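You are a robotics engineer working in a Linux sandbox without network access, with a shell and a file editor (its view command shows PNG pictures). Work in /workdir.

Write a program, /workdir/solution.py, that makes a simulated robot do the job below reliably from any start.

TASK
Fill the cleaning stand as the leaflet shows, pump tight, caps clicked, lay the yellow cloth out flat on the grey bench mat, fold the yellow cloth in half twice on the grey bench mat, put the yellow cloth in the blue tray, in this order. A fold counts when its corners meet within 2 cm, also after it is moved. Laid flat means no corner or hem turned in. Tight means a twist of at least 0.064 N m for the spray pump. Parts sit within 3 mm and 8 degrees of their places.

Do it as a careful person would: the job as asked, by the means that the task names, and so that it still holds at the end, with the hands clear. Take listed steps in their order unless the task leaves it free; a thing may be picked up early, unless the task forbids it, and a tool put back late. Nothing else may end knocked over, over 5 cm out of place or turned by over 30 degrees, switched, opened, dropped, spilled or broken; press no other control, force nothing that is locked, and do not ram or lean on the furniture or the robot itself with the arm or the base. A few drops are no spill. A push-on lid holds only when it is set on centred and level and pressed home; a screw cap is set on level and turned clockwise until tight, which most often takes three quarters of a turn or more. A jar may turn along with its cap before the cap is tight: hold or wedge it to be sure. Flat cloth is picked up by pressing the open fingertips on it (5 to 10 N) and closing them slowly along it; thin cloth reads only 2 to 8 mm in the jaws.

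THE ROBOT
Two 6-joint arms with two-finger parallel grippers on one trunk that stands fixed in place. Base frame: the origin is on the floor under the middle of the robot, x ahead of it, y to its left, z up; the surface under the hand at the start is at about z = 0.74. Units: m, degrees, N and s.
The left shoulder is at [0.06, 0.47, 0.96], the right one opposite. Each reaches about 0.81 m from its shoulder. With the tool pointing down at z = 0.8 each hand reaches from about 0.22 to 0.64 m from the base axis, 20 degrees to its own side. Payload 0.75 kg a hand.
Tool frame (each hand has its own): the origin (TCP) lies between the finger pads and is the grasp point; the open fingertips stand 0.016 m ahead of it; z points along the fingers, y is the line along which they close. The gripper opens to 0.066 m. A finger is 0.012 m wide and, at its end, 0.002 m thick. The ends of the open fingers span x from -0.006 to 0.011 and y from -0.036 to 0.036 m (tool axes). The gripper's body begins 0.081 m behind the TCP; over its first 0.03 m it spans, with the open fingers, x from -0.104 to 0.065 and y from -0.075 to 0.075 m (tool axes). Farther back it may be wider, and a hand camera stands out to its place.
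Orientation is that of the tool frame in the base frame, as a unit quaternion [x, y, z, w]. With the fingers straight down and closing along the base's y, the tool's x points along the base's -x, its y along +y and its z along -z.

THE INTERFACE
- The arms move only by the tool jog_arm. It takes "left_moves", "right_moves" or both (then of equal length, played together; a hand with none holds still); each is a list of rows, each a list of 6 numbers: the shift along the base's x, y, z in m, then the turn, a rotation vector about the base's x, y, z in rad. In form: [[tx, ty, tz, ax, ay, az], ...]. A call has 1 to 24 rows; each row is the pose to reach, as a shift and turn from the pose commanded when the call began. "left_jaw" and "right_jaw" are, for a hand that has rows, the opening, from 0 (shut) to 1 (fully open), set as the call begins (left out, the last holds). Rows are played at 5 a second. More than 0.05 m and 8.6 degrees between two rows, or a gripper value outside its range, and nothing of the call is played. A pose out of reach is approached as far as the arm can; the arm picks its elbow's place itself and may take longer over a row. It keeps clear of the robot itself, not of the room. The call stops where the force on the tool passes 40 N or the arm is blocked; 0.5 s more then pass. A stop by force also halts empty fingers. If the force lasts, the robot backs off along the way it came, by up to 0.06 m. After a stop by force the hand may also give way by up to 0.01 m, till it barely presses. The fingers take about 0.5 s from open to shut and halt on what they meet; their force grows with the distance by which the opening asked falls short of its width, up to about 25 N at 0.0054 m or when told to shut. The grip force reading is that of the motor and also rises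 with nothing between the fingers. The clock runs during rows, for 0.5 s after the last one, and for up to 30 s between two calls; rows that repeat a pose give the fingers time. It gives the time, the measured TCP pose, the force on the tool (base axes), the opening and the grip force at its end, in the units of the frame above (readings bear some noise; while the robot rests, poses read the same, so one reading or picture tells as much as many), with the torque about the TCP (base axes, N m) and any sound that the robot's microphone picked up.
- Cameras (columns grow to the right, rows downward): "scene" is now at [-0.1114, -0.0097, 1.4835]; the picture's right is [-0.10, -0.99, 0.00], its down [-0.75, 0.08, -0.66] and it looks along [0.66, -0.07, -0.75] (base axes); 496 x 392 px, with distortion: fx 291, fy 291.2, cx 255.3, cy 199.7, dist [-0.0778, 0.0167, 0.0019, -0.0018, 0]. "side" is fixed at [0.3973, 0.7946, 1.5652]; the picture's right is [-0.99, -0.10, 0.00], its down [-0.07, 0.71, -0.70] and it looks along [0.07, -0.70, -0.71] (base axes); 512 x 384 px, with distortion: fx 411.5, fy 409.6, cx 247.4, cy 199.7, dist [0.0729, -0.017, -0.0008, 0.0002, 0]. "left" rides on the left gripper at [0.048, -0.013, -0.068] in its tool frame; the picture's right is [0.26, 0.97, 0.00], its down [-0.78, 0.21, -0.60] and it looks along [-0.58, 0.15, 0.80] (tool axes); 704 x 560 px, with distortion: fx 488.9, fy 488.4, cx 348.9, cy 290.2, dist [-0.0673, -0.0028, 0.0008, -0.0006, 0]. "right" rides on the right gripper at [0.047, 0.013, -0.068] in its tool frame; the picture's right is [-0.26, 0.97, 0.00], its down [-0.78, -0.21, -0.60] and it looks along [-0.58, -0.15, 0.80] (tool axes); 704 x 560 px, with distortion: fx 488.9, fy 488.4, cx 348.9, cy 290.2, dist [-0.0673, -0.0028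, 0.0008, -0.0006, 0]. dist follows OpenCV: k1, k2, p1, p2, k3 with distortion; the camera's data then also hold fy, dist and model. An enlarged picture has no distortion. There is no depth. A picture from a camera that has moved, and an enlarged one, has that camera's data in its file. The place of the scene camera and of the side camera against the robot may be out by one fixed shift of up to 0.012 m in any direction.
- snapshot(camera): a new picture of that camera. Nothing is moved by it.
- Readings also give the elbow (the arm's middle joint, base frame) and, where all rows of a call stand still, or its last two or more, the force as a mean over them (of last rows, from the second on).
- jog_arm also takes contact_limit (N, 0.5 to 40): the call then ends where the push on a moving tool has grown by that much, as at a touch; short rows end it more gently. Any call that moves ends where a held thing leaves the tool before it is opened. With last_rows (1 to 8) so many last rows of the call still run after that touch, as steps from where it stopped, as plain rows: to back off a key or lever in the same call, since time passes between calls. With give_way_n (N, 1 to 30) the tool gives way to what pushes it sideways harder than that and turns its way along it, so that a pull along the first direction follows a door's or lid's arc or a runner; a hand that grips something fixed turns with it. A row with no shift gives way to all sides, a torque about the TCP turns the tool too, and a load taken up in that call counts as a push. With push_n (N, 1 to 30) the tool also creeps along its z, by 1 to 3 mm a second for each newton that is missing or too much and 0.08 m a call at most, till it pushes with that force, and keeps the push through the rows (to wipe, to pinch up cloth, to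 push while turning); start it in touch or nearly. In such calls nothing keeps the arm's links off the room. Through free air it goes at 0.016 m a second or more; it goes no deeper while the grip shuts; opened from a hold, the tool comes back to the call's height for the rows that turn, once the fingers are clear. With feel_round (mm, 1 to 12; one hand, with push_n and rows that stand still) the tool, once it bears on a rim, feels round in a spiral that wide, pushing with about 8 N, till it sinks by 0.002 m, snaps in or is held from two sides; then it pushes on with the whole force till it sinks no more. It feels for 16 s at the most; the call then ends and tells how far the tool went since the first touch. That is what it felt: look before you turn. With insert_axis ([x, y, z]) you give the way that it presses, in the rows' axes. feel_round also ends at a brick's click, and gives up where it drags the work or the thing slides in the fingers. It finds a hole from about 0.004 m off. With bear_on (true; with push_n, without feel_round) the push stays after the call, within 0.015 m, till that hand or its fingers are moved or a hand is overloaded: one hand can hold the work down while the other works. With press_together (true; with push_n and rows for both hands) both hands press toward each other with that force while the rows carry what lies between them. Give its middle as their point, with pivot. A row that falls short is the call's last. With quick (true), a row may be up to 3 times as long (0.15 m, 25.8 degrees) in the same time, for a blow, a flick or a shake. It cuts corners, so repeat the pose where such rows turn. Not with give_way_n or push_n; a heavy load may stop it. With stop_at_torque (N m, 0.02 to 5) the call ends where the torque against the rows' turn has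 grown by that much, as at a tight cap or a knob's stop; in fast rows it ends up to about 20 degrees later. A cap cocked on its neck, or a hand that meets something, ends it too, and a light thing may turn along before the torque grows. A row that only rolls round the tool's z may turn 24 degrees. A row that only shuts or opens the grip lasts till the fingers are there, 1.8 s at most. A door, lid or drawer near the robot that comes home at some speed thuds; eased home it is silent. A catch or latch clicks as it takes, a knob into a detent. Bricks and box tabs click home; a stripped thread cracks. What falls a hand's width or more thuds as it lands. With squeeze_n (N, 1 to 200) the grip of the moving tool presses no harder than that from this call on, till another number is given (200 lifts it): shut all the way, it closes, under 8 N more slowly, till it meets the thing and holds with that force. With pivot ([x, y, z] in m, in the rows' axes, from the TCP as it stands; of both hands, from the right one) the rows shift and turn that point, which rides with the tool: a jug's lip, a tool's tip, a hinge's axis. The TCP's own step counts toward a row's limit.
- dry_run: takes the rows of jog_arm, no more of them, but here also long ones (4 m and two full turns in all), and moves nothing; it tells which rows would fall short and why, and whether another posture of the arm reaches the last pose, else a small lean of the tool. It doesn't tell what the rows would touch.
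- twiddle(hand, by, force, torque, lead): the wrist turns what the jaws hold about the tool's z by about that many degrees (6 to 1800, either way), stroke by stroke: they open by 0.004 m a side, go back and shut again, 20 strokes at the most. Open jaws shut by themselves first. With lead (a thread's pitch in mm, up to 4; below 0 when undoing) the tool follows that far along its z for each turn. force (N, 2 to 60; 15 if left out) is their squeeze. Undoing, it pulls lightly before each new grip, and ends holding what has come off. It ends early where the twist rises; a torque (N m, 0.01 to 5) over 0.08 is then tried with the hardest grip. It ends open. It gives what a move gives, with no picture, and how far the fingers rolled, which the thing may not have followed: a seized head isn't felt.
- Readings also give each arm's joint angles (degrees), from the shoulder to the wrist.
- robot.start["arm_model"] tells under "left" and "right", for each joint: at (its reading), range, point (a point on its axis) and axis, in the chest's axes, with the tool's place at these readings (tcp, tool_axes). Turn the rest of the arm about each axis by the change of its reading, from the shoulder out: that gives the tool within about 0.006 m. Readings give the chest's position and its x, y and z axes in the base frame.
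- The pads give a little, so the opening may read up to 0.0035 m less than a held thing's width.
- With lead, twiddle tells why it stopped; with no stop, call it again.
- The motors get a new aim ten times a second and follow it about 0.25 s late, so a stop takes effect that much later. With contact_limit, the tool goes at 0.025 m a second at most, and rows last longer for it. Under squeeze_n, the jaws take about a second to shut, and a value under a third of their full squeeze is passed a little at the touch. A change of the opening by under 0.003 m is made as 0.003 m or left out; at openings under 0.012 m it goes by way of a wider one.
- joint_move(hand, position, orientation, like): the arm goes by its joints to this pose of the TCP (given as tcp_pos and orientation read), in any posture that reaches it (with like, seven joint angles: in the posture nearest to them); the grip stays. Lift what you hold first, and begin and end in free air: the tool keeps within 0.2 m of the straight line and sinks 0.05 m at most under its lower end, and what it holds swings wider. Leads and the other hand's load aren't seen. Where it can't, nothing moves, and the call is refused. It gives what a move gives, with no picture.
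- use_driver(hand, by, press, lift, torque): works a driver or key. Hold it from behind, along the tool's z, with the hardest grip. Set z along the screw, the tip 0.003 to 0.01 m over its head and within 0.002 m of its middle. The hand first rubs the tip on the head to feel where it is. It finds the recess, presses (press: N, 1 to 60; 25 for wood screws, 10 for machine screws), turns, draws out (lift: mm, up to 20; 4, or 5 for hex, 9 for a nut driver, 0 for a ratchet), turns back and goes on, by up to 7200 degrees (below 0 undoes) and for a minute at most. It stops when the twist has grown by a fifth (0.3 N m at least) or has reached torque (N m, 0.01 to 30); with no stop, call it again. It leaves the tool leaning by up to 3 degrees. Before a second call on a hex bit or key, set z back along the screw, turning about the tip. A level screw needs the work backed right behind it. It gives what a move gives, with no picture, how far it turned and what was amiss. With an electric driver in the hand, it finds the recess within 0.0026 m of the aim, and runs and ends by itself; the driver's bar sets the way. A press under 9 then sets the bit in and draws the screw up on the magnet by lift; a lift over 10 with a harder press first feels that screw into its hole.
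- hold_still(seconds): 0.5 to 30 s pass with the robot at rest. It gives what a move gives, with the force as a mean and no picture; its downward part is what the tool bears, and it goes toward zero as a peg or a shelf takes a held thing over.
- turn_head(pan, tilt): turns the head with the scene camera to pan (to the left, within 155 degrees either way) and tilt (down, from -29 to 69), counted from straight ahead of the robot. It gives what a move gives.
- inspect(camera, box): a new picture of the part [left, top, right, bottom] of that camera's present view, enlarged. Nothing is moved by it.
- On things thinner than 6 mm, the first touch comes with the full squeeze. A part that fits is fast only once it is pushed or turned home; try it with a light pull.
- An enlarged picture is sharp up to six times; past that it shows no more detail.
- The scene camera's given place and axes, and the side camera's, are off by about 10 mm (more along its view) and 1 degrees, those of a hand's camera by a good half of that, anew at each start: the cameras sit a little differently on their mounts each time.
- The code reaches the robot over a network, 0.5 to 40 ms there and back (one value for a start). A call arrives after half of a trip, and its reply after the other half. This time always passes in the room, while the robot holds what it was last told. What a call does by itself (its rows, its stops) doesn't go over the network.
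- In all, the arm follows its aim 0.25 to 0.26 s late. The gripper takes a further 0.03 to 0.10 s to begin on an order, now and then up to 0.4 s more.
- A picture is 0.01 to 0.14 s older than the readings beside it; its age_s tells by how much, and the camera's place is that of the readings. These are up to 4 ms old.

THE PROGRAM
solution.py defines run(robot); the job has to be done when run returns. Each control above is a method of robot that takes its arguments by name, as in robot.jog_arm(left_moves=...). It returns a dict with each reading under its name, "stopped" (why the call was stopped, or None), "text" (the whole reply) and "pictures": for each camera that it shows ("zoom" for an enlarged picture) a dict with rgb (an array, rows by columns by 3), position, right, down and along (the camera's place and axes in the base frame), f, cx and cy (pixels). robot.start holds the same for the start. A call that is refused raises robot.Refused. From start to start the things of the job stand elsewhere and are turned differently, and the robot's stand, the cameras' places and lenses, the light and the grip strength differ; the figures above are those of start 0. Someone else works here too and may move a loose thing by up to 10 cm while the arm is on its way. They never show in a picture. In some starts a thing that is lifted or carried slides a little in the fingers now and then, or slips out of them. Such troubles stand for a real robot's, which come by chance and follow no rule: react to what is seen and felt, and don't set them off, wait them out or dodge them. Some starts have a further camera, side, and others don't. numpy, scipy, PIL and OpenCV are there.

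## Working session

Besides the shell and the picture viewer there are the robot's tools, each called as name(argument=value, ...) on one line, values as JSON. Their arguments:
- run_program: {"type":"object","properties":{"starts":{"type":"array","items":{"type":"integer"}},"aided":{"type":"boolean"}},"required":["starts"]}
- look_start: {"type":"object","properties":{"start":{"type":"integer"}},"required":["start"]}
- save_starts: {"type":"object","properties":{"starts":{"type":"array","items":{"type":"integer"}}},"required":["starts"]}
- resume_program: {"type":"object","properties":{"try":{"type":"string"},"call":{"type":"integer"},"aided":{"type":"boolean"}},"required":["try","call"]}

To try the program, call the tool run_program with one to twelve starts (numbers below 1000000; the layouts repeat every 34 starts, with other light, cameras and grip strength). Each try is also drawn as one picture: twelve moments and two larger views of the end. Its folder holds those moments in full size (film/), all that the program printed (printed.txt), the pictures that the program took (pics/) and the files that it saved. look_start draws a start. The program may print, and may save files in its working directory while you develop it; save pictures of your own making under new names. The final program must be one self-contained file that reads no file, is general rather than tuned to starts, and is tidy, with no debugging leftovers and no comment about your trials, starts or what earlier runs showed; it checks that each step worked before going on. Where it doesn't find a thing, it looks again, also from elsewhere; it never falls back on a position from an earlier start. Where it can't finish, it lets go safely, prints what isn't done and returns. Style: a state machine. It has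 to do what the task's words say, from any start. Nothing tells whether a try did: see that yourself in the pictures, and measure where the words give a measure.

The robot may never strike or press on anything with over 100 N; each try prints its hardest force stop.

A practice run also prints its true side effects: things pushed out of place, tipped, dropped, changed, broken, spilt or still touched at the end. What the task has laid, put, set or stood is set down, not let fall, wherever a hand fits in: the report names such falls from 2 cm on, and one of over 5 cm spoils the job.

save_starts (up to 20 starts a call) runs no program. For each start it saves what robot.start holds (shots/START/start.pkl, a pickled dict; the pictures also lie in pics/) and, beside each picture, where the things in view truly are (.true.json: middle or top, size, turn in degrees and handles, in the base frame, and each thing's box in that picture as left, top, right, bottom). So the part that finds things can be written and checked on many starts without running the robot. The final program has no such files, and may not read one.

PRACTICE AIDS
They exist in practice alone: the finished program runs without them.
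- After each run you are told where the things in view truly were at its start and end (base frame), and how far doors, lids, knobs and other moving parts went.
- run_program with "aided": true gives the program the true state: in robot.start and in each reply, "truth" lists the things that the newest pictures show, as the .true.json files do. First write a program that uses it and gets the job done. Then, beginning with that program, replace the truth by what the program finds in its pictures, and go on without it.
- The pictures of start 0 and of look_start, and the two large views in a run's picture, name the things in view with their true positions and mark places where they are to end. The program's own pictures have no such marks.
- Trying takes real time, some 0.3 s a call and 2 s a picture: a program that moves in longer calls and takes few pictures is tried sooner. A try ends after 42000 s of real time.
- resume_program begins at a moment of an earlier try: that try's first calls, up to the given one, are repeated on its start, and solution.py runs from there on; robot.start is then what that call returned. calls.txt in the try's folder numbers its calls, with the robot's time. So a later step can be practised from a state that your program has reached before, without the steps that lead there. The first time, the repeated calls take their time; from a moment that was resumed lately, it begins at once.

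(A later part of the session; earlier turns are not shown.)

```bash
cd /workdir; cat parts/p85_cloth.py
```

```text
# ---------------------------------------------------------------- holding the cloth

TIP = Pose(FINGERTIP, np.eye(3))
PEEK = Pose([0.05, 0, -0.09], np.eye(3))
# How far a hand with the cloth in it may lean outward from its shoulder and sideways, the least first.
LEANS = sorted(itertools.product(np.arange(-24, 77, 4) * DEG, np.arange(-32, 33, 8) * DEG),
               key=lambda lean: np.hypot(lean[0], 1.5 * lean[1]))
SIDE = {"left": 1, "right": -1}
AHEAD, LEFT = np.eye(3)[:2]
ARMS_GAP = 0.035


def cheapest(planner, options):
    """The plan, without its cost, for the best of the options; the planner raises Trouble where it finds none."""
    plans = []
    for option in options:
        with suppress(Trouble):
            plans.append(planner(*option))
    if not plans:
        raise Trouble("the cloth is out of reach")
    return min(plans, key=lambda plan: plan[0])[1:]


class Pinch:
    """A hold on a hem: one fingertip starts just outside it, the other one a bite inside."""

    def __init__(self, hem, inward, bite, layers=1):
        self.inward, self.bite, self.layers, self.opening = inward, bite, layers, bite + 0.008
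        self.spot = at_height(hem + inward * (bite - self.opening / 2), TABLE)
        self.tool, self.yaw, self.pinned = None, 0.0, None

    def tool_at(self, yaw, tilt):
        """The tool with its open fingertips on the table, the outer one lower by the cloth's thickness."""
        R = tool_down(yaw, tilt)
        R = turn(np.cross(self.closing(R), UP) * (self.layers * LAYER - 0.001) / self.opening) @ R
        return Pose(at_height(self.spot - R @ FINGERTIP, TABLE + fingertip_drop(R, self.opening)), R)

    def closing(self, R):
        """The way from the outer finger to the inner one."""
        return R[:, 1] * np.sign(R[:, 1] @ self.inward)

    def shift(self, shift):
        self.spot, self.tool = self.spot + at_height(shift, 0), self.tool.shifted(at_height(shift, 0))


class Holder(Mover):
    """Takes hold of the cloth, carries it and lets it go."""

    def __init__(self, bench):
        super().__init__(bench)
        self.holding = []

    def look(self, layers=1):
        """The cloth's whole outline, with the hands out of the way."""
        self.park()
        rough = Outline(self.cell.view("scene"))
        view = self.cell.view("scene", rough.points, 0.04)
        self.bench.mark_cloth([view])
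        return Outline(view, layers)

    def tip(self, hand):
        return self.cell.arms[hand].pose * TIP

    def keep_apart(self, poses, width):
        """Whether the arms keep clear of each other, both truly and as the robot reckons it from its readings."""
        def clear(both):
            left, right = (arm_skin(hand, both[hand], width) for hand in HANDS)
            return cKDTree(left).query(right, distance_upper_bound=ARMS_GAP)[0].min() > ARMS_GAP

        return len(poses) < 2 or clear(poses) and clear(
            {hand: forward(hand, inverse(hand, poses[hand]) - self.cell.calibration.offsets(hand)) for hand in HANDS})

    def ways_to(self, hand, pinch, most_skew, end):
        """Costs, yaws and tool poses for a pinch, the plainest first; end is a place and a turn for the wrist to get to."""
        ways = [(abs(tilt) + abs(skew) * 45 / most_skew, bearing(pinch.inward) + (skew + flip) * DEG, tilt * DEG)
                for skew in range(-most_skew, most_skew + 1, 15) for flip in (-90, 90) for tilt in range(-25, 46, 5)]
        for cost, yaw, tilt in sorted(ways):
            tool = pinch.tool_at(yaw, tilt)
            if all(within_reach(hand, pose, 20 * DEG) for pose in (tool, tool * PEEK)):
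                first = inverse(hand, tool)[5]
                last = inverse(hand, Pose(end[0], tool_down(yaw + end[1])))[5] if end else first
                if not end or abs(last) < 150 * DEG and abs(last - first) < np.pi:
                    room = self.bench.arm_room(hand, tool, pinch.opening, ["cloth"])
                    if room > 0.001:
                        yield cost + posture_cost(hand, tool) + abs(last) / DEG / 10 + 15 * (room < 0.005), yaw, tool

    def plan_pinches(self, pinches, most_skew, ends=None):
        """Give the pinches the best tool poses that go together; returns what they cost."""
        count = 8 if len(pinches) == 1 else 45
        ways = [list(itertools.islice(self.ways_to(hand, pinch, most_skew, ends and ends[hand]), count))
                for hand, pinch in pinches.items()]
        for choice in sorted(itertools.product(*ways), key=lambda choice: sum(way[0] for way in choice))[:1200:len(pinches) ** 2]:
            if all(self.keep_apart({hand: way[2] * back for hand, way in zip(pinches, choice)}, JAW_SPAN)
                   for back in (UNTURNED, PEEK)):
                for pinch, way in zip(pinches.values(), choice):
                    _, pinch.yaw, pinch.tool = way
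                return sum(way[0] for way in choice)
        raise Trouble("the cloth is out of reach")

    def held_at(self, hand, tip, R):
        """The tool with its fingertips there that leans least from R, within reach and clear of the things."""
        outward = unit(at_height(tip - SHOULDER[hand], 0))
        for out, aside in LEANS:
            pose = Pose(tip, turn(np.cross(outward, UP) * out + outward * aside) @ R) * TIP.inverse()
            if (within_reach(hand, pose, 22 * DEG) and 16 * DEG < inverse(hand, pose)[4] < 116 * DEG
                    and self.bench.arm_room(hand, pose, 0.025, ["cloth"]) > 0.003):
                return pose
        raise Trouble(f"the {hand} hand cannot hold the cloth where it has to")

    def posed(self, pinches, tips, turning=0.0, upright=True):
        """Tool poses that have the pinched spots at these places, turned by that much; two hands lean apart."""
        middle = np.mean(list(tips.values()), 0)
        for apart in (12, 24, 36) if upright else (0, 8, 16):
            poses = {hand: self.held_at(hand, tips[hand], turn(np.cross(unit(middle - tips[hand]), UP) * apart * DEG)
                                        @ rot_z(turning) @ (tool_down(pinch.yaw) if upright else pinch.tool.R))
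                     for hand, pinch in pinches.items()}
            if self.keep_apart(poses, 0.01):
                return poses
        raise Trouble("the hands would come too near each other")

    def sweep(self, waypoints, step=0.03):
        """Lead the fingertips straight from one set of tool poses to the next, and check that they keep the cloth."""
        arms = self.cell.arms
        paths = {hand: [arms[hand].pose] for hand in waypoints[0]}
        for poses in waypoints:
            legs = {hand: (path[-1] * TIP, poses[hand] * TIP) for hand, path in paths.items()}
            shares = max((eased(start.offset_to(end), step) for start, end in legs.values()), key=len)
            for hand, (start, end) in legs.items():
                paths[hand] += [start.toward(end, share) * TIP.inverse() for share in shares]
        self.cell.follow({hand: path[1:] for hand, path in paths.items()})
        note("  swept", [(hand, (arms[hand].pose.p - path[-1].p) * 1e3, arms[hand].width) for hand, path in paths.items()])
        if any(arms[hand].width < 0.0008 for hand in self.holding):
            raise Trouble("the cloth has slipped out of the fingers")

    def peek(self, pinches):
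        """Go above the pinches with open fingers; returns the outline that each hand's camera sees."""
        self.park(set(HANDS) - set(pinches))
        self.travel({hand: pinch.tool * PEEK for hand, pinch in pinches.items()}, JAW_SPAN)
        return {hand: Outline(self.cell.view(hand), pinch.layers) for hand, pinch in pinches.items()}

    def take(self, pinches):
        """Press the open fingertips on the cloth, close them along it and lift it a little."""
        cell, arms = self.cell, self.cell.arms
        above = {z: {hand: pinch.tool.shifted(UP * z * MM) for hand, pinch in pinches.items()} for z in (70, 35, 20, 1)}
        cell.move_both(above[70], 0.03, {hand: pinch.opening for hand, pinch in pinches.items()}, squeeze_n=200)
        self.sweep([above[20]], 0.02)
        self.sweep([above[1]], 0.008)
        self.press_down(pinches)
        for hand, pinch in pinches.items():
            pinch.pinned = self.tip(hand).p + pinch.closing(arms[hand].pose.R) * arms[hand].width / 2
        self.holding = list(pinches)
        self.close_slowly(pinches)
        note("  pinched", [(hand, (arms[hand].pose.p - pinches[hand].tool.p) * 1e3, arms[hand].width) for hand in pinches])
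        self.sweep([above[35]], 0.015)
        for hand in pinches:
            if not arms[hand].anchored:
                cell.anchor(hand, arms[hand].pose.shifted(UP * 0.015))
        probe("taken")

    def press_down(self, pinches):
        """Push harder, a few newtons at a time, till the fingertips are down and sink no more."""
        arms, pressing = self.cell.arms, list(pinches)
        for _ in range(4):
            before = {hand: arms[hand].pose.p[2] for hand in pressing}
            self.cell.play({hand: [arms[hand].aim + arms[hand].pushing(-UP * 4)] for hand in pressing})
            note("  press", [(hand, (arms[hand].pose.p - pinches[hand].tool.p) * 1e3, arms[hand].force) for hand in pressing])
            pressing = [hand for hand in pressing if arms[hand].force[2] < 12
                        and not before[hand] - 0.0015 < arms[hand].pose.p[2] < pinches[hand].tool.p[2] + 0.002]
            if not pressing:
                break

    def close_slowly(self, pinches):
        for share in (0.65, 0.3, 0):
            self.cell.grip({hand: pinch.opening * share for hand, pinch in pinches.items()}, 1 if share else 2)

    def let_go(self, outward=np.zeros(3)):
        """Open the fingers, stroke the held hem that way, and lift them off."""
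        hands = self.holding
        self.cell.grip({hand: self.cell.arms[hand].width + 0.018 for hand in hands}, 2, squeeze_n=200)
        self.holding = []
        tips = {hand: self.tip(hand) for hand in hands}
        self.sweep([{hand: self.held_at(hand, tip.p + shift, tip.R) for hand, tip in tips.items()}
                    for shift in (outward + UP * 0.008, outward + UP * 0.07)], 0.02)

    def put_down(self):
        """Lower whatever is held of the cloth, clear of the things if that can be done, and let go of it."""
        hands, self.holding = [hand for hand in self.holding if self.cell.arms[hand].width > 0.0008], []
        if hands:
            tips = {hand: self.tip(hand) for hand in hands}
            self.sweep([{hand: self.held_at(hand, at_height(tip.p, TABLE + 0.03), tip.R) for hand, tip in tips.items()}])
            self.holding = hands
            self.let_go()


# ---------------------------------------------------------------- spreading the cloth

BITE, BESIDE = 0.035, 0.016
HANGING = CLOTH_SIDE - BITE
# The way of a single held corner, from the work place: high enough for the cloth to hang free, then down to its near left.
TRAIL = np.array([[0.15, 0, 0.42], [0.24, -0.12, 0.4], [0.18, -0.05, 0.27], [0.035, 0.125, 0.014]])


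def turning_to_square(left, right):
    """How far two corners have to be turned to lie side by side."""
    return wrap(np.pi / 2 - bearing(left.place - right.place))


def laying_line(start, end, hanging):
    """Distances along the table and heights through which a hanging cloth is laid down taut, with a drag at first."""
    slack = max(start - end - hanging - 0.02, 0)
    return [(start, hanging + 0.002), (start - 0.028, hanging - 0.01), (start - slack - 0.06, hanging - 0.04),
            (end + 0.06, 0.06), (end, 0.014)]


class Spreader(Holder):
    """Gets the cloth flat by hanging it from two corners, or by drawing one corner out."""

    def __init__(self, bench):
        super().__init__(bench)
        self.chance = np.random.default_rng(0)
        self.area_when_hung = 0.0

    def work_place(self):
        """The middle of the near hem, for a cloth that lies clear of the things and near to both hands."""
        bench = self.bench
        steps = np.linspace(0, CLOTH_SIDE, 16)
        square = np.array([[x, y - CLOTH_SIDE / 2, 0.01] for x in steps for y in steps])
        nearest, tray = max(bench.mat_point(0.008, 0)[0], PLATFORM_EDGE[0] + 0.085), bench.things["tray"].pose.p
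        places = [np.array([nearest + x, tray[1] + y, TABLE]) for x in (0, 0.01) for y in np.arange(0.24, 0.42, 0.005)]
        return max(places, key=lambda place: min(bench.room(square + place, ["cloth"]).min(), 0.04)
                   - 0.05 * abs(place[1]) + 0.02 * place[0])

    def choices(self, outline, place, stuck):
        """The corners and pairs of corners by which to take the cloth, each with its worth."""
        def trust(corner):
            return 0.1 + 0.9 * corner.quality

        options = []
        for corner in outline.corners:
            pull = at_height(place + LEFT * 0.13 - corner.place, 0)
            gain = ramp(length(pull), 0.03, 0.1) * (1 - 0.5 * unit(pull) @ corner.inward) / 1.5
            options.append((trust(corner) * (1 + corner.sharpness if stuck else 0.25 * gain + 0.02), (corner,)))
        for pair in itertools.permutations(outline.corners, 2):
            if 0.12 < length(pair[0].place - pair[1].place) < 0.33:
                run = min(outline.run_between(*pair), outline.run_between(*pair[::-1]))
                ease = 1 - 0.15 * abs(turning_to_square(*pair)) - (pair[0].place[0] + pair[1].place[0]) / 2 + place[0]
                options.append((trust(pair[0]) * trust(pair[1]) * ease * (0.1 + np.exp(-((run - CLOTH_SIDE) / 0.07) ** 2)), pair))
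        return options

    def open_up(self, outline, boldness):
        """Do the likeliest thing to get the cloth flat; with more boldness, unlikelier things get their turn.

        A cloth that is still small after it has hung from two corners, and no larger than before, is stuck in itself.
        """
        stuck, self.area_when_hung = outline.area < min(1.08 * self.area_when_hung, 0.62 * CLOTH_SIDE ** 2), 0.0
        place = self.work_place()
        options = [(worth * np.exp(boldness * self.chance.normal()), corners)
                   for worth, corners in self.choices(outline, place, stuck)]
        for worth, corners in sorted(options, key=lambda option: -option[0]):
            try:
                pinches, waypoints = (self.plan_hang(place, *corners) if len(corners) == 2 else
                                      cheapest(self.plan_drag, [(hand, place, *corners, stuck) for hand in HANDS]))
            except Trouble:
                continue
            note("  ACTION", worth, [(c.place[:2], c.quality) for c in corners], "stuck", stuck)
            for (hand, near), corner in zip(self.peek(pinches).items(), corners):
                tip = corner.place + corner.inward * 0.006
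                seen = near.height_on_ray(outline.view.pose.p, tip)
                if seen is None:
                    raise Trouble("the cloth is not where it was")
                pinches[hand].shift(seen - tip)
            self.take(pinches)
            self.sweep(waypoints)
            if len(corners) == 2:
                self.lay_out(pinches, place, turning_to_square(*corners))
                self.area_when_hung = outline.area * (len(self.holding) == 2)
            self.let_go(-AHEAD * 0.01)
            return
        raise Trouble("no corner of the cloth is within reach")

    def plan_drag(self, hand, place, corner, stuck):
        """One hand draws a corner to the near left of the work place; a stuck cloth is hung and turned on the way."""
        goal, far = place + TRAIL[-1], place + TRAIL[1] if stuck else corner.place
        turning = wrap(bearing(far - goal) - bearing(corner.inward))
        turning = wrap(2 * turning + np.pi) / 2 if stuck else np.clip(turning, -70 * DEG, 70 * DEG)
        pinches = {hand: Pinch(corner.place, corner.inward, self.chance.uniform(0.02, 0.03) if stuck else 0.044)}
        cost, spot = self.plan_pinches(pinches, 15 if stuck else 90, {hand: (goal, turning)}), pinches[hand].spot
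        if stuck:
            stations = zip([(spot + place + TRAIL[0]) / 2, *(place + TRAIL)], (0, 0.5, 1, 1, 1))
        else:
            rise = 0.03 + 0.12 * ramp(unit(goal - spot) @ corner.inward, 0, 0.7)
            stations = [(spot + (goal - spot) * share + UP * z, share) for share, z in ((0.2, rise), (0.6, rise), (1, 0))]
        return cost, pinches, [self.posed(pinches, {hand: tip}, turning * share) for tip, share in stations]

    def plan_hang(self, place, *pair):
        """Both hands lift a corner each, and bring them side by side over the work place."""
        turning, along = turning_to_square(*pair), unit(pair[0].place - pair[1].place)
        if abs(turning) > 125 * DEG:
            raise Trouble("the arms would cross")
        pinches = {}
        for hand, corner in zip(HANDS, pair):
            hem = corner.edges[np.argmax(corner.edges @ along * -SIDE[hand])]
            inward = np.cross(hem, UP) * np.sign(np.cross(hem, UP) @ corner.inward)
            pinches[hand] = Pinch(corner.place + (corner.inward @ hem) * hem * BESIDE * 1.4, inward, BITE)
        self.plan_pinches(pinches, 90, {hand: (place + LEFT * SIDE[hand] * 0.135, turning) for hand in HANDS})
        start, gap = (pinches["left"].spot + pinches["right"].spot) / 2, length(pinches["left"].spot - pinches["right"].spot)
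        waypoints = []
        for share, z in ((0, 0.12), (0.3, 0.2), (0.65, 0.27), (1, HANGING + 0.055)):
            middle, half = start + (place + AHEAD * 0.15 - start) * share + UP * z, (gap + (0.22 - gap) * share) / 2
            tips = {hand: middle + rot_z(turning * share) @ along * SIDE[hand] * half for hand in HANDS}
            waypoints.append(self.posed(pinches, tips, turning * share))
        self.plan_lay(pinches, place, 0.13, turning)
        return pinches, waypoints

    def level_with(self, pinches, place, half, turning, ahead, z):
        """Tool poses for a hem that hangs square to the work place."""
        return self.posed(pinches, {hand: place + [ahead, SIDE[hand] * half, z] for hand in HANDS}, turning)

    def plan_lay(self, pinches, place, half, turning):
        """The way on which the hanging cloth is laid down toward the robot, from as far ahead as there is room."""
        hem = np.outer(np.linspace(-1, 1, 16) * CLOTH_SIDE / 2, LEFT) + place + UP * 0.01
        for ahead in np.arange(0.36, 0.265, -0.01):
            if self.bench.room(hem + AHEAD * ahead, ["cloth", "tray"]).min() > 0.008:
                spots = [(ahead, HANGING + 0.03)] + laying_line(ahead, min(BITE, ahead - 0.28), HANGING)
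                try:
                    return [self.level_with(pinches, place, half, turning, *spot) for spot in spots]
                except Trouble:
                    continue
        raise Trouble("there is no room to lay the cloth out")

    def half_gap(self):
        return length(self.tip("left").p - self.tip("right").p) / 2

    def pull_taut(self, pinches, place, turning):
        """Take the hands apart till the cloth holds them back; returns whether it did within one side's length."""
        lags = []
        for half in np.arange(0.117, CLOTH_SIDE / 2 + 0.005, 0.007):
            self.sweep([self.level_with(pinches, place, half, turning, 0.15, HANGING + 0.055)])
            lags.append(half - self.half_gap())
            note("  stretch", half * 2e3, self.half_gap() * 2e3)
            if lags[-1] > min(min(lags) + 0.004, 0.009):
                return True
        return False

    def lay_out(self, pinches, place, turning):
        """Pull the held hem taut and lay the cloth down; corners that prove to be opposite are not laid side by side."""
        taut = self.pull_taut(pinches, place, turning)
        probe("hang")
        if not taut:
            self.cell.grip({"left": 0.04}, 2)
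            self.holding = ["right"]
            self.park(["left"])
            self.sweep([self.posed({"right": pinches["right"]}, {"right": tip}, turning) for tip in place + TRAIL])
            return
        waypoints = self.plan_lay(pinches, place, self.half_gap() - 0.001, turning)
        note("  lay from", (waypoints[0]["left"] * TIP).p[0] - place[0])
        self.sweep(waypoints[:1], 0.025)
        self.cell.grip(dict.fromkeys(HANDS, 0), 3)
        self.sweep(waypoints[1:], 0.015)
        probe("laid")


# ---------------------------------------------------------------- folding the cloth and putting it away

FOLD_LIFT, FOLD_SLIDE = 0.19, 0.115
FOLD_BITE, FLAP_LOSS, STRIP_HOLD = 0.035, 0.003, 0.045
STACK_BITE = 0.052


class Folder(Spreader):
    """Folds the flat cloth corner to corner, and lays the folded cloth in the tray."""

    def __init__(self, bench):
        super().__init__(bench)
        self.open_sides = [AHEAD, -LEFT]

    def plan_fold(self, quad, holds, layers, extra=0):
        """Pinches on the quad's first side; holds tells for each hand at which end, and how far from that corner."""
        along = unit(quad[1] - quad[0])
        inward = np.cross(UP, along)
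        pinches = {hand: Pinch(quad[end] + along * beside * (1 - 2 * end), inward, FOLD_BITE, layers)
                   for hand, (end, beside) in holds.items()}
        cost = extra + self.plan_pinches(pinches, 30)
        last = self.posed(pinches, {hand: pinch.spot + inward * 0.16 + UP * 0.015 for hand, pinch in pinches.items()}, upright=False)
        cost += sum(angle_between(last[hand].R[:, 2], pinch.tool.R[:, 2]) for hand, pinch in pinches.items()) / DEG
        return cost, quad, holds, pinches

    def sight_corner(self, hand, outline, pinch, place, inward):
        """The corner that a pinch belongs to, as the hand's camera sees it; the pinch is moved along with it."""
        seen = corner_near([outline], place, inward, 0.02)
        note("  corner", hand, None if seen is None else (seen - place) * 1e3)
        if seen is not None:
            pinch.shift(seen - place)
            return seen
        line = pinch.spot + np.outer(np.arange(-0.06, 0.02, 0.001), pinch.inward) + UP * pinch.layers * LAYER
        hem = line[outline.view.pick(outline.mask, outline.view.project(line)).argmax()]
        off = (hem - pinch.spot) @ pinch.inward + pinch.bite - pinch.opening / 2
        if abs(off) > 0.015:
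            raise Trouble("the cloth is not where it was")
        pinch.shift(pinch.inward * off)
        return place + pinch.inward * off

    def sight_ends(self, guesses, reach, layers):
        """Where the ends of the side that lies on the table are; the hands' cameras go before the head's."""
        along = unit(guesses[1] - guesses[0])
        ways, found = [unit(along * side - np.cross(UP, along)) for side in (1, -1)], [None, None]
        for cameras in (self.holding, ["scene"]):
            if any(place is None for place in found):
                outlines = [Outline(self.cell.view(camera, *((guesses, 0.08) if camera == "scene" else ())), layers)
                            for camera in cameras]
                found = [corner_near(outlines, guess, way, reach) if place is None else place
                         for place, guess, way in zip(found, guesses, ways)]
                note("  ends", cameras, [f if f is None else (f - g)[:2] * 1e3 for f, g in zip(found, guesses)])
        shifts = [place - guess for place, guess in zip(found, guesses) if place is not None]
        return np.array(found) if len(shifts) == 2 else guesses + sum(shifts)

    def fold(self, options, short=0.0):
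        """Take a side of the cloth, lift it so that the opposite side slides nearer, and lay it on that."""
        quad, holds, pinches = cheapest(self.plan_fold, options)
        layers = options[0][2]
        note("  FOLD", {h: p.spot for h, p in pinches.items()}, FOLD_BITE, holds, short)
        along = unit(quad[1] - quad[0])
        inward = np.cross(UP, along)
        corners = {hand: self.sight_corner(hand, near, pinches[hand], quad[holds[hand][0]],
                                           unit(inward + along * (1 - 2 * holds[hand][0])))
                   for hand, near in self.peek(pinches).items()}
        self.take(pinches)
        flaps = {hand: pinch.pinned - corners[hand] for hand, pinch in pinches.items()}
        note("  flaps", {h: (f @ inward * 1e3, f @ along * 1e3) for h, f in flaps.items()})

        def short_of(ends, back, z):
            """Tool poses that far short of where the held corners would come to lie on the ends."""
            turning = wrap(bearing(ends[1] - ends[0]) - bearing(along))
            tips = {hand: ends[holds[hand][0]] + rot_z(turning) @ (along * (flap @ along) - inward * (flap @ inward - FLAP_LOSS + back + short))
                    for hand, flap in flaps.items()}
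            return self.posed(pinches, {hand: at_height(tip, TABLE + z) for hand, tip in tips.items()}, turning, upright=False)

        lifted = {hand: pinch.spot + inward * 0.03 + UP * FOLD_LIFT for hand, pinch in pinches.items()}
        self.sweep([self.posed(pinches, lifted, upright=False)], 0.02)
        ends = self.sight_ends(quad[[3, 2]] - inward * FOLD_SLIDE, 0.06, layers)
        self.sweep([short_of(ends, 0.125 - short, 0.11), short_of(ends, 0.06, 0.08)], 0.015)
        ends = self.sight_ends(ends, 0.02, layers)
        self.sweep([short_of(ends, 0.012, 0.02 + 2 * layers * LAYER), short_of(ends, 0, 0.009 + 2 * layers * LAYER)], 0.012)
        probe("folded")
        way = np.cross(UP, unit(ends[1] - ends[0]))
        self.let_go(way * 0.015)
        self.open_sides[layers - 1] = way
        probe("released", list(pinches))

    def fold_first(self, outline):
        """Both hands bring the near hem to the far hem."""
        self.fold([(outline.quad(), {"left": (0, BESIDE), "right": (1, BESIDE)}, 1)])

    def fold_second(self, outline):
        """One hand brings one end of the folded strip to the other, and holds it near the open side to do so."""
        self.fold([(np.roll(outline.quad(), -first, 0), {hand: (end, STRIP_HOLD)}, 2, extra)
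                   for first, end, extra in ((3, 0, 0), (1, 1, 25)) for hand in HANDS])

    def stow(self, outline):
        """Lift the folded cloth by its four corners and lay it down along the tray's diagonal."""
        quad, tray = outline.quad(), self.bench.things["tray"].pose
        corner = quad[(quad @ sum(self.open_sides)).argmax()]
        inward, diagonal = unit(quad.mean(0) - corner), 2 * length(quad.mean(0) - corner)
        way = max((tray.R @ heading(angle * DEG) for angle in range(45, 360, 90)), key=lambda way: -way @ inward)
        turning = wrap(bearing(-way) - bearing(inward))
        pinch = Pinch(corner, inward, STACK_BITE, 4)
        pinches, hanging = {"right": pinch}, diagonal - STACK_BITE
        self.plan_pinches(pinches, 15, {"right": (tray.p, turning)})
        waypoints = [self.posed(pinches, {"right": pinch.spot + inward * 0.03 + UP * (hanging + 0.05)})]
        line = [(0.125, hanging + 0.04)] + laying_line(0.125, STACK_BITE - 0.01 - diagonal / 2, hanging)
        waypoints += [self.posed(pinches, {"right": tray.p - way * back + UP * (z + 0.016)}, turning) for back, z in line]
        self.sight_corner("right", self.peek(pinches)["right"], pinch, corner, inward)
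        self.take(pinches)
        self.sweep(waypoints[:1], 0.015)
        probe("stack up")
        self.sweep(waypoints[1:2], 0.02)
        self.sweep(waypoints[2:], 0.012)
        probe("stack down")
        self.let_go(way * 0.015)
        self.open_sides = [rot_z(turning) @ side for side in self.open_sides]
```

```bash
cd /workdir; cat parts/p00_base.py parts/p10_kin.py parts/p20_body.py parts/p40_arm.py
```

```text
"""Fill the cleaning stand, then flatten, fold and put away the yellow cloth.

The program calibrates both arms and the cameras against each other, finds every thing by
fitting its shape to the pictures, and works through the job as a state machine in which
each state checks its own result. Lengths are in metres, angles in radians.
"""
import itertools
from collections import Counter
from contextlib import suppress

import cv2
import numpy as np
from scipy import ndimage
from scipy.optimize import least_squares
from scipy.spatial import cKDTree
from scipy.spatial.transform import Rotation

MM = 1e-3
DEG = np.pi / 180
UP = np.array([0.0, 0.0, 1.0])
TABLE = 0.74
HANDS = ("left", "right")


class Trouble(Exception):
    """A step did not work out; the state machine looks again and retries it."""


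def note(*words):
    """Report progress."""
    print(*words)


def probe(*words):
    pass


# ---------------------------------------------------------------- geometry

def unit(v):
    v = np.asarray(v, float)
    return v / np.maximum(np.linalg.norm(v, axis=-1, keepdims=True), 1e-12)


def length(v):
    return np.linalg.norm(v, axis=-1)


def wrap(angle):
    return (angle + np.pi) % (2 * np.pi) - np.pi


def heading(angle):
    return np.array([np.cos(angle), np.sin(angle), 0.0])


def bearing(v):
    return np.arctan2(v[1], v[0])


def at_height(point, z):
    return np.array([point[0], point[1], z])


def rot_y(a):
    c, s = np.cos(a), np.sin(a)
    return np.array([[c, 0, s], [0, 1, 0], [-s, 0, c]])


def rot_z(a):
    c, s = np.cos(a), np.sin(a)
    return np.array([[c, -s, 0], [s, c, 0], [0, 0, 1]])


def turn(rotvec):
    return cv2.Rodrigues(np.asarray(rotvec, float))[0]


def rotvec_of(matrix):
    return Rotation.from_matrix(matrix).as_rotvec()


def turn_between(a, b):
    """The shortest rotation that takes direction a to direction b."""
    axis = np.cross(a, b)
    return turn(unit(axis) * np.arctan2(length(axis), np.dot(a, b)))


def angle_between(a, b):
    return np.arctan2(length(np.cross(a, b)), np.dot(a, b))


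def across(axis):
    """Two unit vectors at right angles to the axis and to each other."""
    first = unit(np.cross(axis, UP if abs(axis[2]) < 0.9 else [1.0, 0.0, 0.0]))
    return first, np.cross(axis, first)


def frame_along(way):
    return np.c_[(*across(unit(way)), unit(way))]


def tool_down(yaw, tilt=0.0):
    """Fingers down, leaning by tilt toward the heading yaw, along which the camera looks."""
    return rot_z(yaw) @ rot_y(-tilt) @ np.diag([-1.0, 1.0, -1.0])


class Pose:
    """A place p and the axes R, as columns."""

    def __init__(self, p, R):
        self.p = np.array(p, float)
        self.R = np.array(R, float)

    def __mul__(self, other):
        return Pose(self.p + self.R @ other.p, self.R @ other.R)

    def inverse(self):
        return Pose(-self.R.T @ self.p, self.R.T)

    def world(self, points):
        return np.asarray(points) @ self.R.T + self.p

    def local(self, points):
        return (np.asarray(points) - self.p) @ self.R

    def shifted(self, shift):
        return Pose(self.p + shift, self.R)

    def nudged(self, six):
        """Shifted and turned along its own axes."""
        return self * Pose(six[:3], turn(six[3:]))

    def offset_to(self, other):
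        """The shift and the rotation vector that lead to the other pose, in base axes."""
        return np.r_[other.p - self.p, rotvec_of(other.R @ self.R.T)]

    def toward(self, other, share):
        step = self.offset_to(other) * share
        return Pose(self.p + step[:3], turn(step[3:]) @ self.R)


# ---------------------------------------------------------------- pictures

class View:
    """A picture with the camera that took it: its lens, its pose, and the reading that this is based on."""

    def __init__(self, picture, camera, basis, pose):
        self.rgb, self.camera, self.basis, self.pose = picture["rgb"], camera, basis, pose
        self.postures = {}
        self.focal = np.array([picture["f"], picture.get("fy", picture["f"])], float)
        self.centre = np.array([picture["cx"], picture["cy"]], float)
        self.dist = np.array(picture.get("dist", np.zeros(5)), float)
        self.size = np.array(self.rgb.shape[1::-1])
        self.hidden = np.zeros(self.rgb.shape[:2], bool)
        self.cache = {}

    def project(self, points):
        local = self.pose.local(points)
        flat = local[..., :2] / np.maximum(local[..., 2:], 1e-5)
        if self.dist.any():
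            k1, k2, p1, p2, k3 = self.dist
            near = np.clip(flat, -1.1, 1.1)
            x, y = near[..., 0], near[..., 1]
            r2 = x * x + y * y
            gain = r2 * (k1 + r2 * (k2 + r2 * k3))
            flat = flat + np.stack([x * gain + 2 * p1 * x * y + p2 * (r2 + 2 * x * x),
                                    y * gain + 2 * p2 * x * y + p1 * (r2 + 2 * y * y)], -1)
        return flat * self.focal + self.centre

    def undistort(self, pixels):
        flat = (np.asarray(pixels, float) - self.centre) / self.focal
        if not self.dist.any() or not flat.size:
            return flat
        return cv2.undistortPointsIter(flat.reshape(-1, 1, 2), np.eye(3), self.dist, None, None,
                                       (3, 12, 1e-7)).reshape(flat.shape)

    def rays(self, pixels):
        flat = self.undistort(pixels)
        return unit(np.concatenate([flat, np.ones_like(flat[..., :1])], -1) @ self.pose.R.T)

    def on_level(self, pixels, z):
        """Where the rays through these pixels meet the height z."""
        rays = self.rays(pixels)
        return self.pose.p + rays * ((z - self.pose.p[2]) / np.minimum(rays[..., 2], -0.15))[..., None]

    def shows(self, pixels, margin=0):
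        """Which pixels lie in the picture and are not hidden by the robot."""
        inside = ((pixels >= margin) & (pixels <= self.size - 1 - margin)).all(-1)
        return inside & ~self.pick(self.hidden, pixels)

    def pick(self, image, pixels):
        at = np.clip(np.rint(pixels), 0, self.size - 1).astype(int)
        return image[at[..., 1], at[..., 0]]

    def pixel_size(self, point):
        return length(point - self.pose.p) / self.focal[0]


def sample(image, pixels):
    """The image's values at an array (rows, columns, 2) of places between pixels."""
    at = np.ascontiguousarray(pixels, np.float32)
    return cv2.remap(image, at, None, cv2.INTER_LINEAR, borderMode=cv2.BORDER_REPLICATE)


def given_pose(picture):
    u, _, v = np.linalg.svd(np.c_[picture["right"], picture["down"], picture["along"]])
    return Pose(picture["position"], u @ v)


# ---------------------------------------------------------------- the arms' build

SHOULDER = {"left": np.array([0.06, 0.47, 0.96]), "right": np.array([0.06, -0.47, 0.96])}
UPPER_ARM, FOREARM, WRIST_TO_TCP = 0.30585, 0.3, 0.2
ELBOW_CRANK = 11.23 * DEG
JAW_SPAN = 0.066
CAMERA_MOUNT = {
    "left": Pose([0.0476, -0.0126, -0.0685], turn(np.array([-31.15, -23.96, 72.43]) * DEG)),
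    "right": Pose([0.0476, 0.0126, -0.0683], turn(np.array([-25.63, -33.39, 100.81]) * DEG)),
}


def chain(hand, q):
    """The elbow, the wrist, the tool's pose and the joints' axes at the joint angles q."""
    waist = rot_z(q[0])
    upper = waist @ rot_y(q[1])
    fore = upper @ rot_y(q[2])
    rolled = fore @ rot_z(q[3])
    tool = rolled @ rot_y(q[4]) @ rot_z(q[5])
    elbow = SHOULDER[hand] + upper[:, 2] * UPPER_ARM
    wrist = elbow + fore[:, 2] * FOREARM
    axes = np.array([UP, waist[:, 1], waist[:, 1], fore[:, 2], rolled[:, 1], tool[:, 2]])
    return elbow, wrist, Pose(wrist + tool[:, 2] * WRIST_TO_TCP, tool), axes


def forward(hand, q):
    return chain(hand, q)[2]


def jacobian(hand, q):
    elbow, wrist, tool, axes = chain(hand, q)
    pivots = np.array([SHOULDER[hand], SHOULDER[hand], elbow, wrist, wrist, wrist])
    return np.r_[np.cross(axes, tool.p - pivots).T, axes.T]


def inverse(hand, pose):
    """Joint angles for a tool pose, elbow up; the arm is straight where it falls short."""
    to_wrist = pose.p - pose.R[:, 2] * WRIST_TO_TCP - SHOULDER[hand]
    cosine = (to_wrist @ to_wrist - UPPER_ARM ** 2 - FOREARM ** 2) / (2 * UPPER_ARM * FOREARM)
    elbow = np.arccos(min(1.0, max(-1.0, cosine)))
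    waist = bearing(to_wrist)
    shoulder = (np.arctan2(np.hypot(*to_wrist[:2]), to_wrist[2])
                - np.arctan2(FOREARM * np.sin(elbow), UPPER_ARM + FOREARM * np.cos(elbow)))
    m = (rot_z(waist) @ rot_y(shoulder + elbow)).T @ pose.R
    return np.array([waist, shoulder, elbow, np.arctan2(m[1, 2], m[0, 2]),
                     np.arccos(min(1.0, max(-1.0, m[2, 2]))), np.arctan2(m[2, 1], -m[2, 0])])


def read_joints(hand, reply):
    """The motors' angles, from the joint readings and the tool pose reading together."""
    a = np.array(reply[hand + "_joint angles"]) * DEG
    side = -1 if hand == "left" else 1
    q = np.array([side * a[0], a[1] + ELBOW_CRANK, a[3] - ELBOW_CRANK, side * a[4], a[5], side * a[6]])
    read = Pose(reply[hand + "_tcp_pos"], Rotation.from_quat(reply[hand + "_orientation"]).as_matrix())
    weights = np.repeat([1 / (0.25 * MM), 1 / (0.06 * DEG)], 3)
    rows = np.r_[jacobian(hand, q) * weights[:, None], np.eye(6) / (0.03 * DEG)]
    misses = np.r_[forward(hand, q).offset_to(read) * weights, np.zeros(6)]
    return q + np.linalg.lstsq(rows, misses, rcond=None)[0]


# ---------------------------------------------------------------- the gripper's bulk

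FINGER_SECTIONS = np.array([[16.3, -2, 9, 2], [-10, -11.5, 13, 14.5], [-45, -24, 19, 26], [-77, -22, 18, 22]]) * MM
GRIPPER_BOXES = np.array([[[-28, 28], [-75, 75], [-108, -77]], [[-108, -28], [-22, 22], [-135, -98]],
                          [[28, 66], [-27, 27], [-92, -67]], [[-38, 38], [-38, 38], [-228, -108]]]) * MM
FINGERTIP = np.array([0.0035, 0.0, 0.016])


def finger_pieces(width):
    """Both fingers as lists of eight corners, in the tool's axes."""
    return [np.array([[x, side * (width / 2 + y), z] for z, *xs, thick in FINGER_SECTIONS[k:k + 2]
                      for x in xs for y in (0, thick)]) for k in range(3) for side in (-1, 1)]


def body_pieces():
    return [np.array(list(itertools.product(*box))) for box in GRIPPER_BOXES]


def skin(corners, spacing):
    """Points all over the surface of a piece with eight corners."""
    cube = corners.reshape(2, 2, 2, 3)
    shares = [np.linspace(0, 1, int(length(np.diff(cube, axis=k)).max() / spacing) + 2) for k in range(3)]
    grid = np.stack(np.meshgrid(*shares, indexing="ij"), -1).reshape(-1, 3)
    grid = grid[((grid == 0) | (grid == 1)).any(1)]
    weights = np.stack([1 - grid, grid], -1)
    return np.einsum("ni,nj,nk,ijkc->nc", weights[:, 0], weights[:, 1], weights[:, 2], cube)


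BODY_SKIN = np.concatenate([skin(piece, 0.02) for piece in body_pieces()])
FINGER_SKIN = np.concatenate([skin(piece, 0.007 + 0.002 * k) for k, piece in enumerate(finger_pieces(0.002))])


def finger_skin(width):
    return FINGER_SKIN + np.outer(np.sign(FINGER_SKIN[:, 1]), [0, width / 2 - 0.001, 0])


def link_piece(start, end, radius):
    first, second = across(unit(end - start))
    return np.array([p + radius * (a * first + b * second) for p in (start, end) for a in (-1, 1) for b in (-1, 1)])


FOREARM_SKIN = skin(link_piece(np.zeros(3), UP * FOREARM, 0.034), 0.05)


def arm_pieces(hand, q, width):
    """The fingers, the gripper's body, the forearm and the upper arm, in base axes."""
    elbow, wrist, tool, _ = chain(hand, q)
    return ([tool.world(piece) for piece in finger_pieces(width) + body_pieces()]
            + [link_piece(elbow, wrist, 0.036), link_piece(SHOULDER[hand], elbow, 0.05)])


def arm_skin(hand, pose, width):
    """Points on the fingers, then on the gripper's body and the forearm, with the tool at this pose."""
    elbow, wrist, _, _ = chain(hand, inverse(hand, pose))
    return np.r_[pose.world(np.r_[finger_skin(width), BODY_SKIN]), Pose(wrist, frame_along(elbow - wrist)).world(FOREARM_SKIN)]


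def hide_pieces(view, pieces):
    """Mark the pixels that these convex pieces cover."""
    cover = np.zeros(view.hidden.shape, np.uint8)
    for piece in pieces:
        local = view.pose.local(skin(piece, 0.03))
        local = local[unit(local)[:, 2] > 0.25]
        if len(local) > 2:
            cv2.fillConvexPoly(cover, cv2.convexHull(np.rint(view.project(view.pose.world(local))).astype(np.int32)), 1)
    view.hidden = cv2.dilate(cover, np.ones((5, 5), np.uint8)) > 0


def within_reach(hand, pose, bend=16 * DEG):
    """Whether the joints can take the tool there, with some room to their limits."""
    q = inverse(hand, pose)
    return (q[1] < 79 * DEG and bend < q[2] < 136 * DEG and abs(q[3]) < 150 * DEG
            and 10 * DEG < q[4] < 120 * DEG and abs(q[5]) < 166 * DEG)


def fingertip_drop(R, width):
    """How far the fingertips reach below the TCP."""
    return -(np.concatenate(finger_pieces(width)[:2]) @ R[2]).min()


# ---------------------------------------------------------------- moving the arms

ROW_SHIFT, ROW_TURN, MOST_ROWS = 0.048, 8.3 * DEG, 24
COMPLIANCE = np.array([0.25, 0.14, 0.13, 0.8, 0.8, 5.0]) * DEG  # of each joint, per N m


def straight(hand, start, end, step):
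    """Poses on the straight way, turning the way round that the wrist can go."""
    move = start.offset_to(end)
    if length(move[3:]) > 1.5:
        halfway = forward(hand, (inverse(hand, start) + inverse(hand, end)) / 2).R
        move[3:] = min(move[3:], move[3:] - 2 * np.pi * unit(move[3:]),
                       key=lambda way: length(rotvec_of(turn(way / 2) @ start.R @ halfway.T)))
    return [Pose(start.p + move[:3] * s, turn(move[3:] * s) @ start.R) for s in eased(move, step)]


def by_joints(hand, start, end, step):
    """Poses on the way on which all joints turn evenly."""
    first, last = inverse(hand, start), inverse(hand, end)
    move = np.r_[start.offset_to(end)[:3], (last - first)[3:] * 1.2]
    return [forward(hand, first + (last - first) * s) for s in eased(move, step)]


def eased(move, step):
    """The shares of a move that its rows reach; a fast move ends on a short row."""
    rows = max(length(move[:3]) / step, length(move[3:]) / (7.5 * DEG))
    count = max(1, int(np.ceil(rows)))
    shares = np.arange(1, count + 1) / count
    return np.r_[shares[:-1], 1 - 0.2 / count, 1] if rows > 0.5 and step > 0.015 else shares


def fits_rows(hand, aims):
    """Whether each step between these joint aims is short enough for a row."""
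    poses = [forward(hand, aim) for aim in aims]
    steps = np.array([start.offset_to(end) for start, end in zip(poses, poses[1:])])
    return length(steps[:, :3]).max() < ROW_SHIFT and length(steps[:, 3:]).max() < ROW_TURN


class Arm:
    """One arm: where it truly is, and how far its soft, rubbing joints have to be led."""

    def __init__(self, hand, calibration, reply):
        self.hand = hand
        self.calibration = calibration
        self.read(reply)
        self.aim = self.q.copy()
        self.lean = np.zeros(6)
        self.anchored = False

    def read(self, reply):
        self.q = read_joints(self.hand, reply)
        self.width = reply[self.hand + "_grip_width"]
        self.force = np.array(reply[self.hand + "_contact_force"])
        self.torque = np.array(reply[self.hand + "_wrist_torque"])

    @property
    def pose(self):
        return forward(self.hand, self.q + self.calibration.offsets(self.hand))

    def give(self, q):
        """How far each joint sags under its aim, and the half width of its friction band."""
        _, wrist, tool, axes = chain(self.hand, q)
        lever = (length((wrist - SHOULDER[self.hand])[:2]) + length((tool.p - SHOULDER[self.hand])[:2])) / 2
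        hanging = -np.cross(axes[3:5], tool.p - wrist)[:, 2]
        sag = np.array([0, 3.0 * lever - 0.15, 0.4, 1.7 * hanging[0], 1.7 * hanging[1] - 0.05, 0])
        band = np.array([0.2, 0.45 + 1.6 * lever, 0.5, 0.35, 0.3, 0.3])
        return sag * DEG, band * DEG

    def aims_along(self, poses):
        """Joint aims that lead the true tool through the poses."""
        aims, place = [], self.q.copy()
        for pose in poses:
            q = inverse(self.hand, pose) - self.calibration.offsets(self.hand)
            sag, band = self.give(q)
            moves = np.abs(q - place) > 0.25 * DEG
            self.lean = np.where(moves, np.sign(q - place), self.lean * [0.5, 1, 0.8, 0.5, 0.5, 0.5])
            place = np.where(moves, q, place)
            aims.append(q - sag + self.lean * band)
        return aims

    def pushing(self, force):
        """The change of the joints' aims that makes a blocked tool push with that force."""
        return COMPLIANCE * (force @ jacobian(self.hand, self.q)[:3])


class Cell:
    """The robot with both arms and its cameras."""

    def __init__(self, robot):
        self.robot = robot
        self.calibration = Calibration()
        self.arms = {hand: Arm(hand, self.calibration, robot.start) for hand in HANDS}
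        self.lens = dict(robot.start["pictures"])
        self.heard = ""

    def call(self, control, **arguments):
        try:
            reply = getattr(self.robot, control)(**arguments)
        except self.robot.Refused as refusal:
            raise Trouble(f"{control} was refused: {refusal}") from refusal
        for arm in self.arms.values():
            if arm.hand + "_tcp_pos" in reply:
                arm.read(reply)
        self.heard += reply["text"]
        return reply

    def anchor(self, hand, pose):
        """Go there by the joints, through free air; afterwards the commanded pose is known."""
        arm = self.arms[hand]
        aim = arm.aims_along([pose])[-1]
        commanded = forward(hand, aim)
        self.call("joint_move", hand=hand, position=commanded.p.tolist(),
                  orientation=Rotation.from_matrix(commanded.R).as_quat().tolist())
        arm.aim, arm.anchored = aim, True

    def play(self, aims, jaws=None, **options):
        """Send joint aims, a list for each hand, as rows; returns why the robot stopped, if it did."""
        rows = {hand: [self.arms[hand].aim] for hand in aims}
        for k in range(max(len(own) for own in aims.values())):
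            for parts in itertools.count(1):
                legs = {hand: np.linspace(rows[hand][-1], own[min(k, len(own) - 1)], parts + 1) for hand, own in aims.items()}
                if all(fits_rows(hand, leg) for hand, leg in legs.items()):
                    break
            for hand, leg in legs.items():
                rows[hand] += list(leg[1:])
        pending = {hand: own[1:] for hand, own in rows.items()}
        stopped = None
        while any(pending.values()) and not stopped:
            arguments = dict(options)
            for hand in aims:
                arm, batch = self.arms[hand], pending[hand][:MOST_ROWS]
                start = forward(hand, arm.aim)
                arguments[hand + "_moves"] = [start.offset_to(forward(hand, aim)).tolist() for aim in batch]
                if jaws and hand in jaws:
                    arguments[hand + "_jaw"] = float(np.clip(jaws[hand] / JAW_SPAN, 0, 1))
                arm.aim, pending[hand] = batch[-1], pending[hand][MOST_ROWS:]
            reply = self.call("jog_arm", **arguments)
            stopped = reply["stopped"] or ("a pose was out of reach" if "out of reach" in reply["text"] else None)
        if stopped:
            for hand in aims:
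                self.lose_anchor(hand)
        return stopped

    def lose_anchor(self, hand):
        """The robot has changed the arm's aim by itself, to about the one that keeps the arm where it is."""
        arm = self.arms[hand]
        arm.aim, arm.anchored = arm.q - arm.give(arm.q)[0], False

    def follow(self, paths, jaws=None, **options):
        """Lead the hands through lists of true poses."""
        stopped = self.play({hand: self.arms[hand].aims_along(path) for hand, path in paths.items()}, jaws, **options)
        if stopped:
            raise Trouble("the move was stopped: " + stopped)

    def move(self, hand, pose, step=0.04, jaw=None, **options):
        self.move_both({hand: pose}, step, None if jaw is None else {hand: jaw}, **options)

    def move_both(self, poses, step=0.04, jaws=None, **options):
        self.follow({hand: straight(hand, self.arms[hand].pose, pose, step) for hand, pose in poses.items()}, jaws, **options)

    def grip(self, jaws, rows=1, **options):
        """Stand still while the fingers go to these openings."""
        self.play({hand: [self.arms[hand].aim] * rows for hand in jaws}, jaws, **options)

    def view(self, camera, around=None, margin=0.0):
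        """A new picture, or the part of it around some points, enlarged, with a margin in metres."""
        if around is None:
            picture = self.lens[camera] = self.call("snapshot", camera=camera)["pictures"][camera]
        else:
            whole, points = self.placed(camera, self.lens[camera]), np.reshape(around, (-1, 3))
            pixels = whole.project(points)
            half = np.ptp(pixels, axis=0) / 2 + margin / whole.pixel_size(points.mean(0))
            half = whole.size * np.clip((half / whole.size).max(), 1 / 12, 0.5)
            middle = np.clip((pixels.min(0) + pixels.max(0)) / 2, half, whole.size - half)
            box = np.rint(np.r_[middle - half, middle + half]).astype(int).tolist()
            picture = self.call("inspect", camera=camera, box=box)["pictures"]["zoom"]
        view = self.placed(camera, picture)
        view.postures = {hand: (arm.q, arm.width) for hand, arm in self.arms.items()}
        self.hide_arms(view)
        return view

    def placed(self, camera, picture):
        basis = given_pose(picture) if camera == "scene" else self.arms[camera].q
        return View(picture, camera, basis, self.calibration.camera_pose(camera, basis))

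    def hide_arms(self, view):
        pieces = []
        for hand, (q, width) in view.postures.items():
            pieces += arm_pieces(hand, q + self.calibration.offsets(hand), width)[:6 if hand == view.camera else None]
        hide_pieces(view, pieces)


def looking_at(hand, place, yaw, target):
    """The tool pose at this place whose camera has the target between and above the fingers."""
    pose = Pose(place, tool_down(yaw))
    for _ in range(3):
        camera = pose * CAMERA_MOUNT[hand]
        pose.R = turn_between(camera.R @ unit([0, -0.08, 1]), unit(target - camera.p)) @ pose.R
    return pose
```

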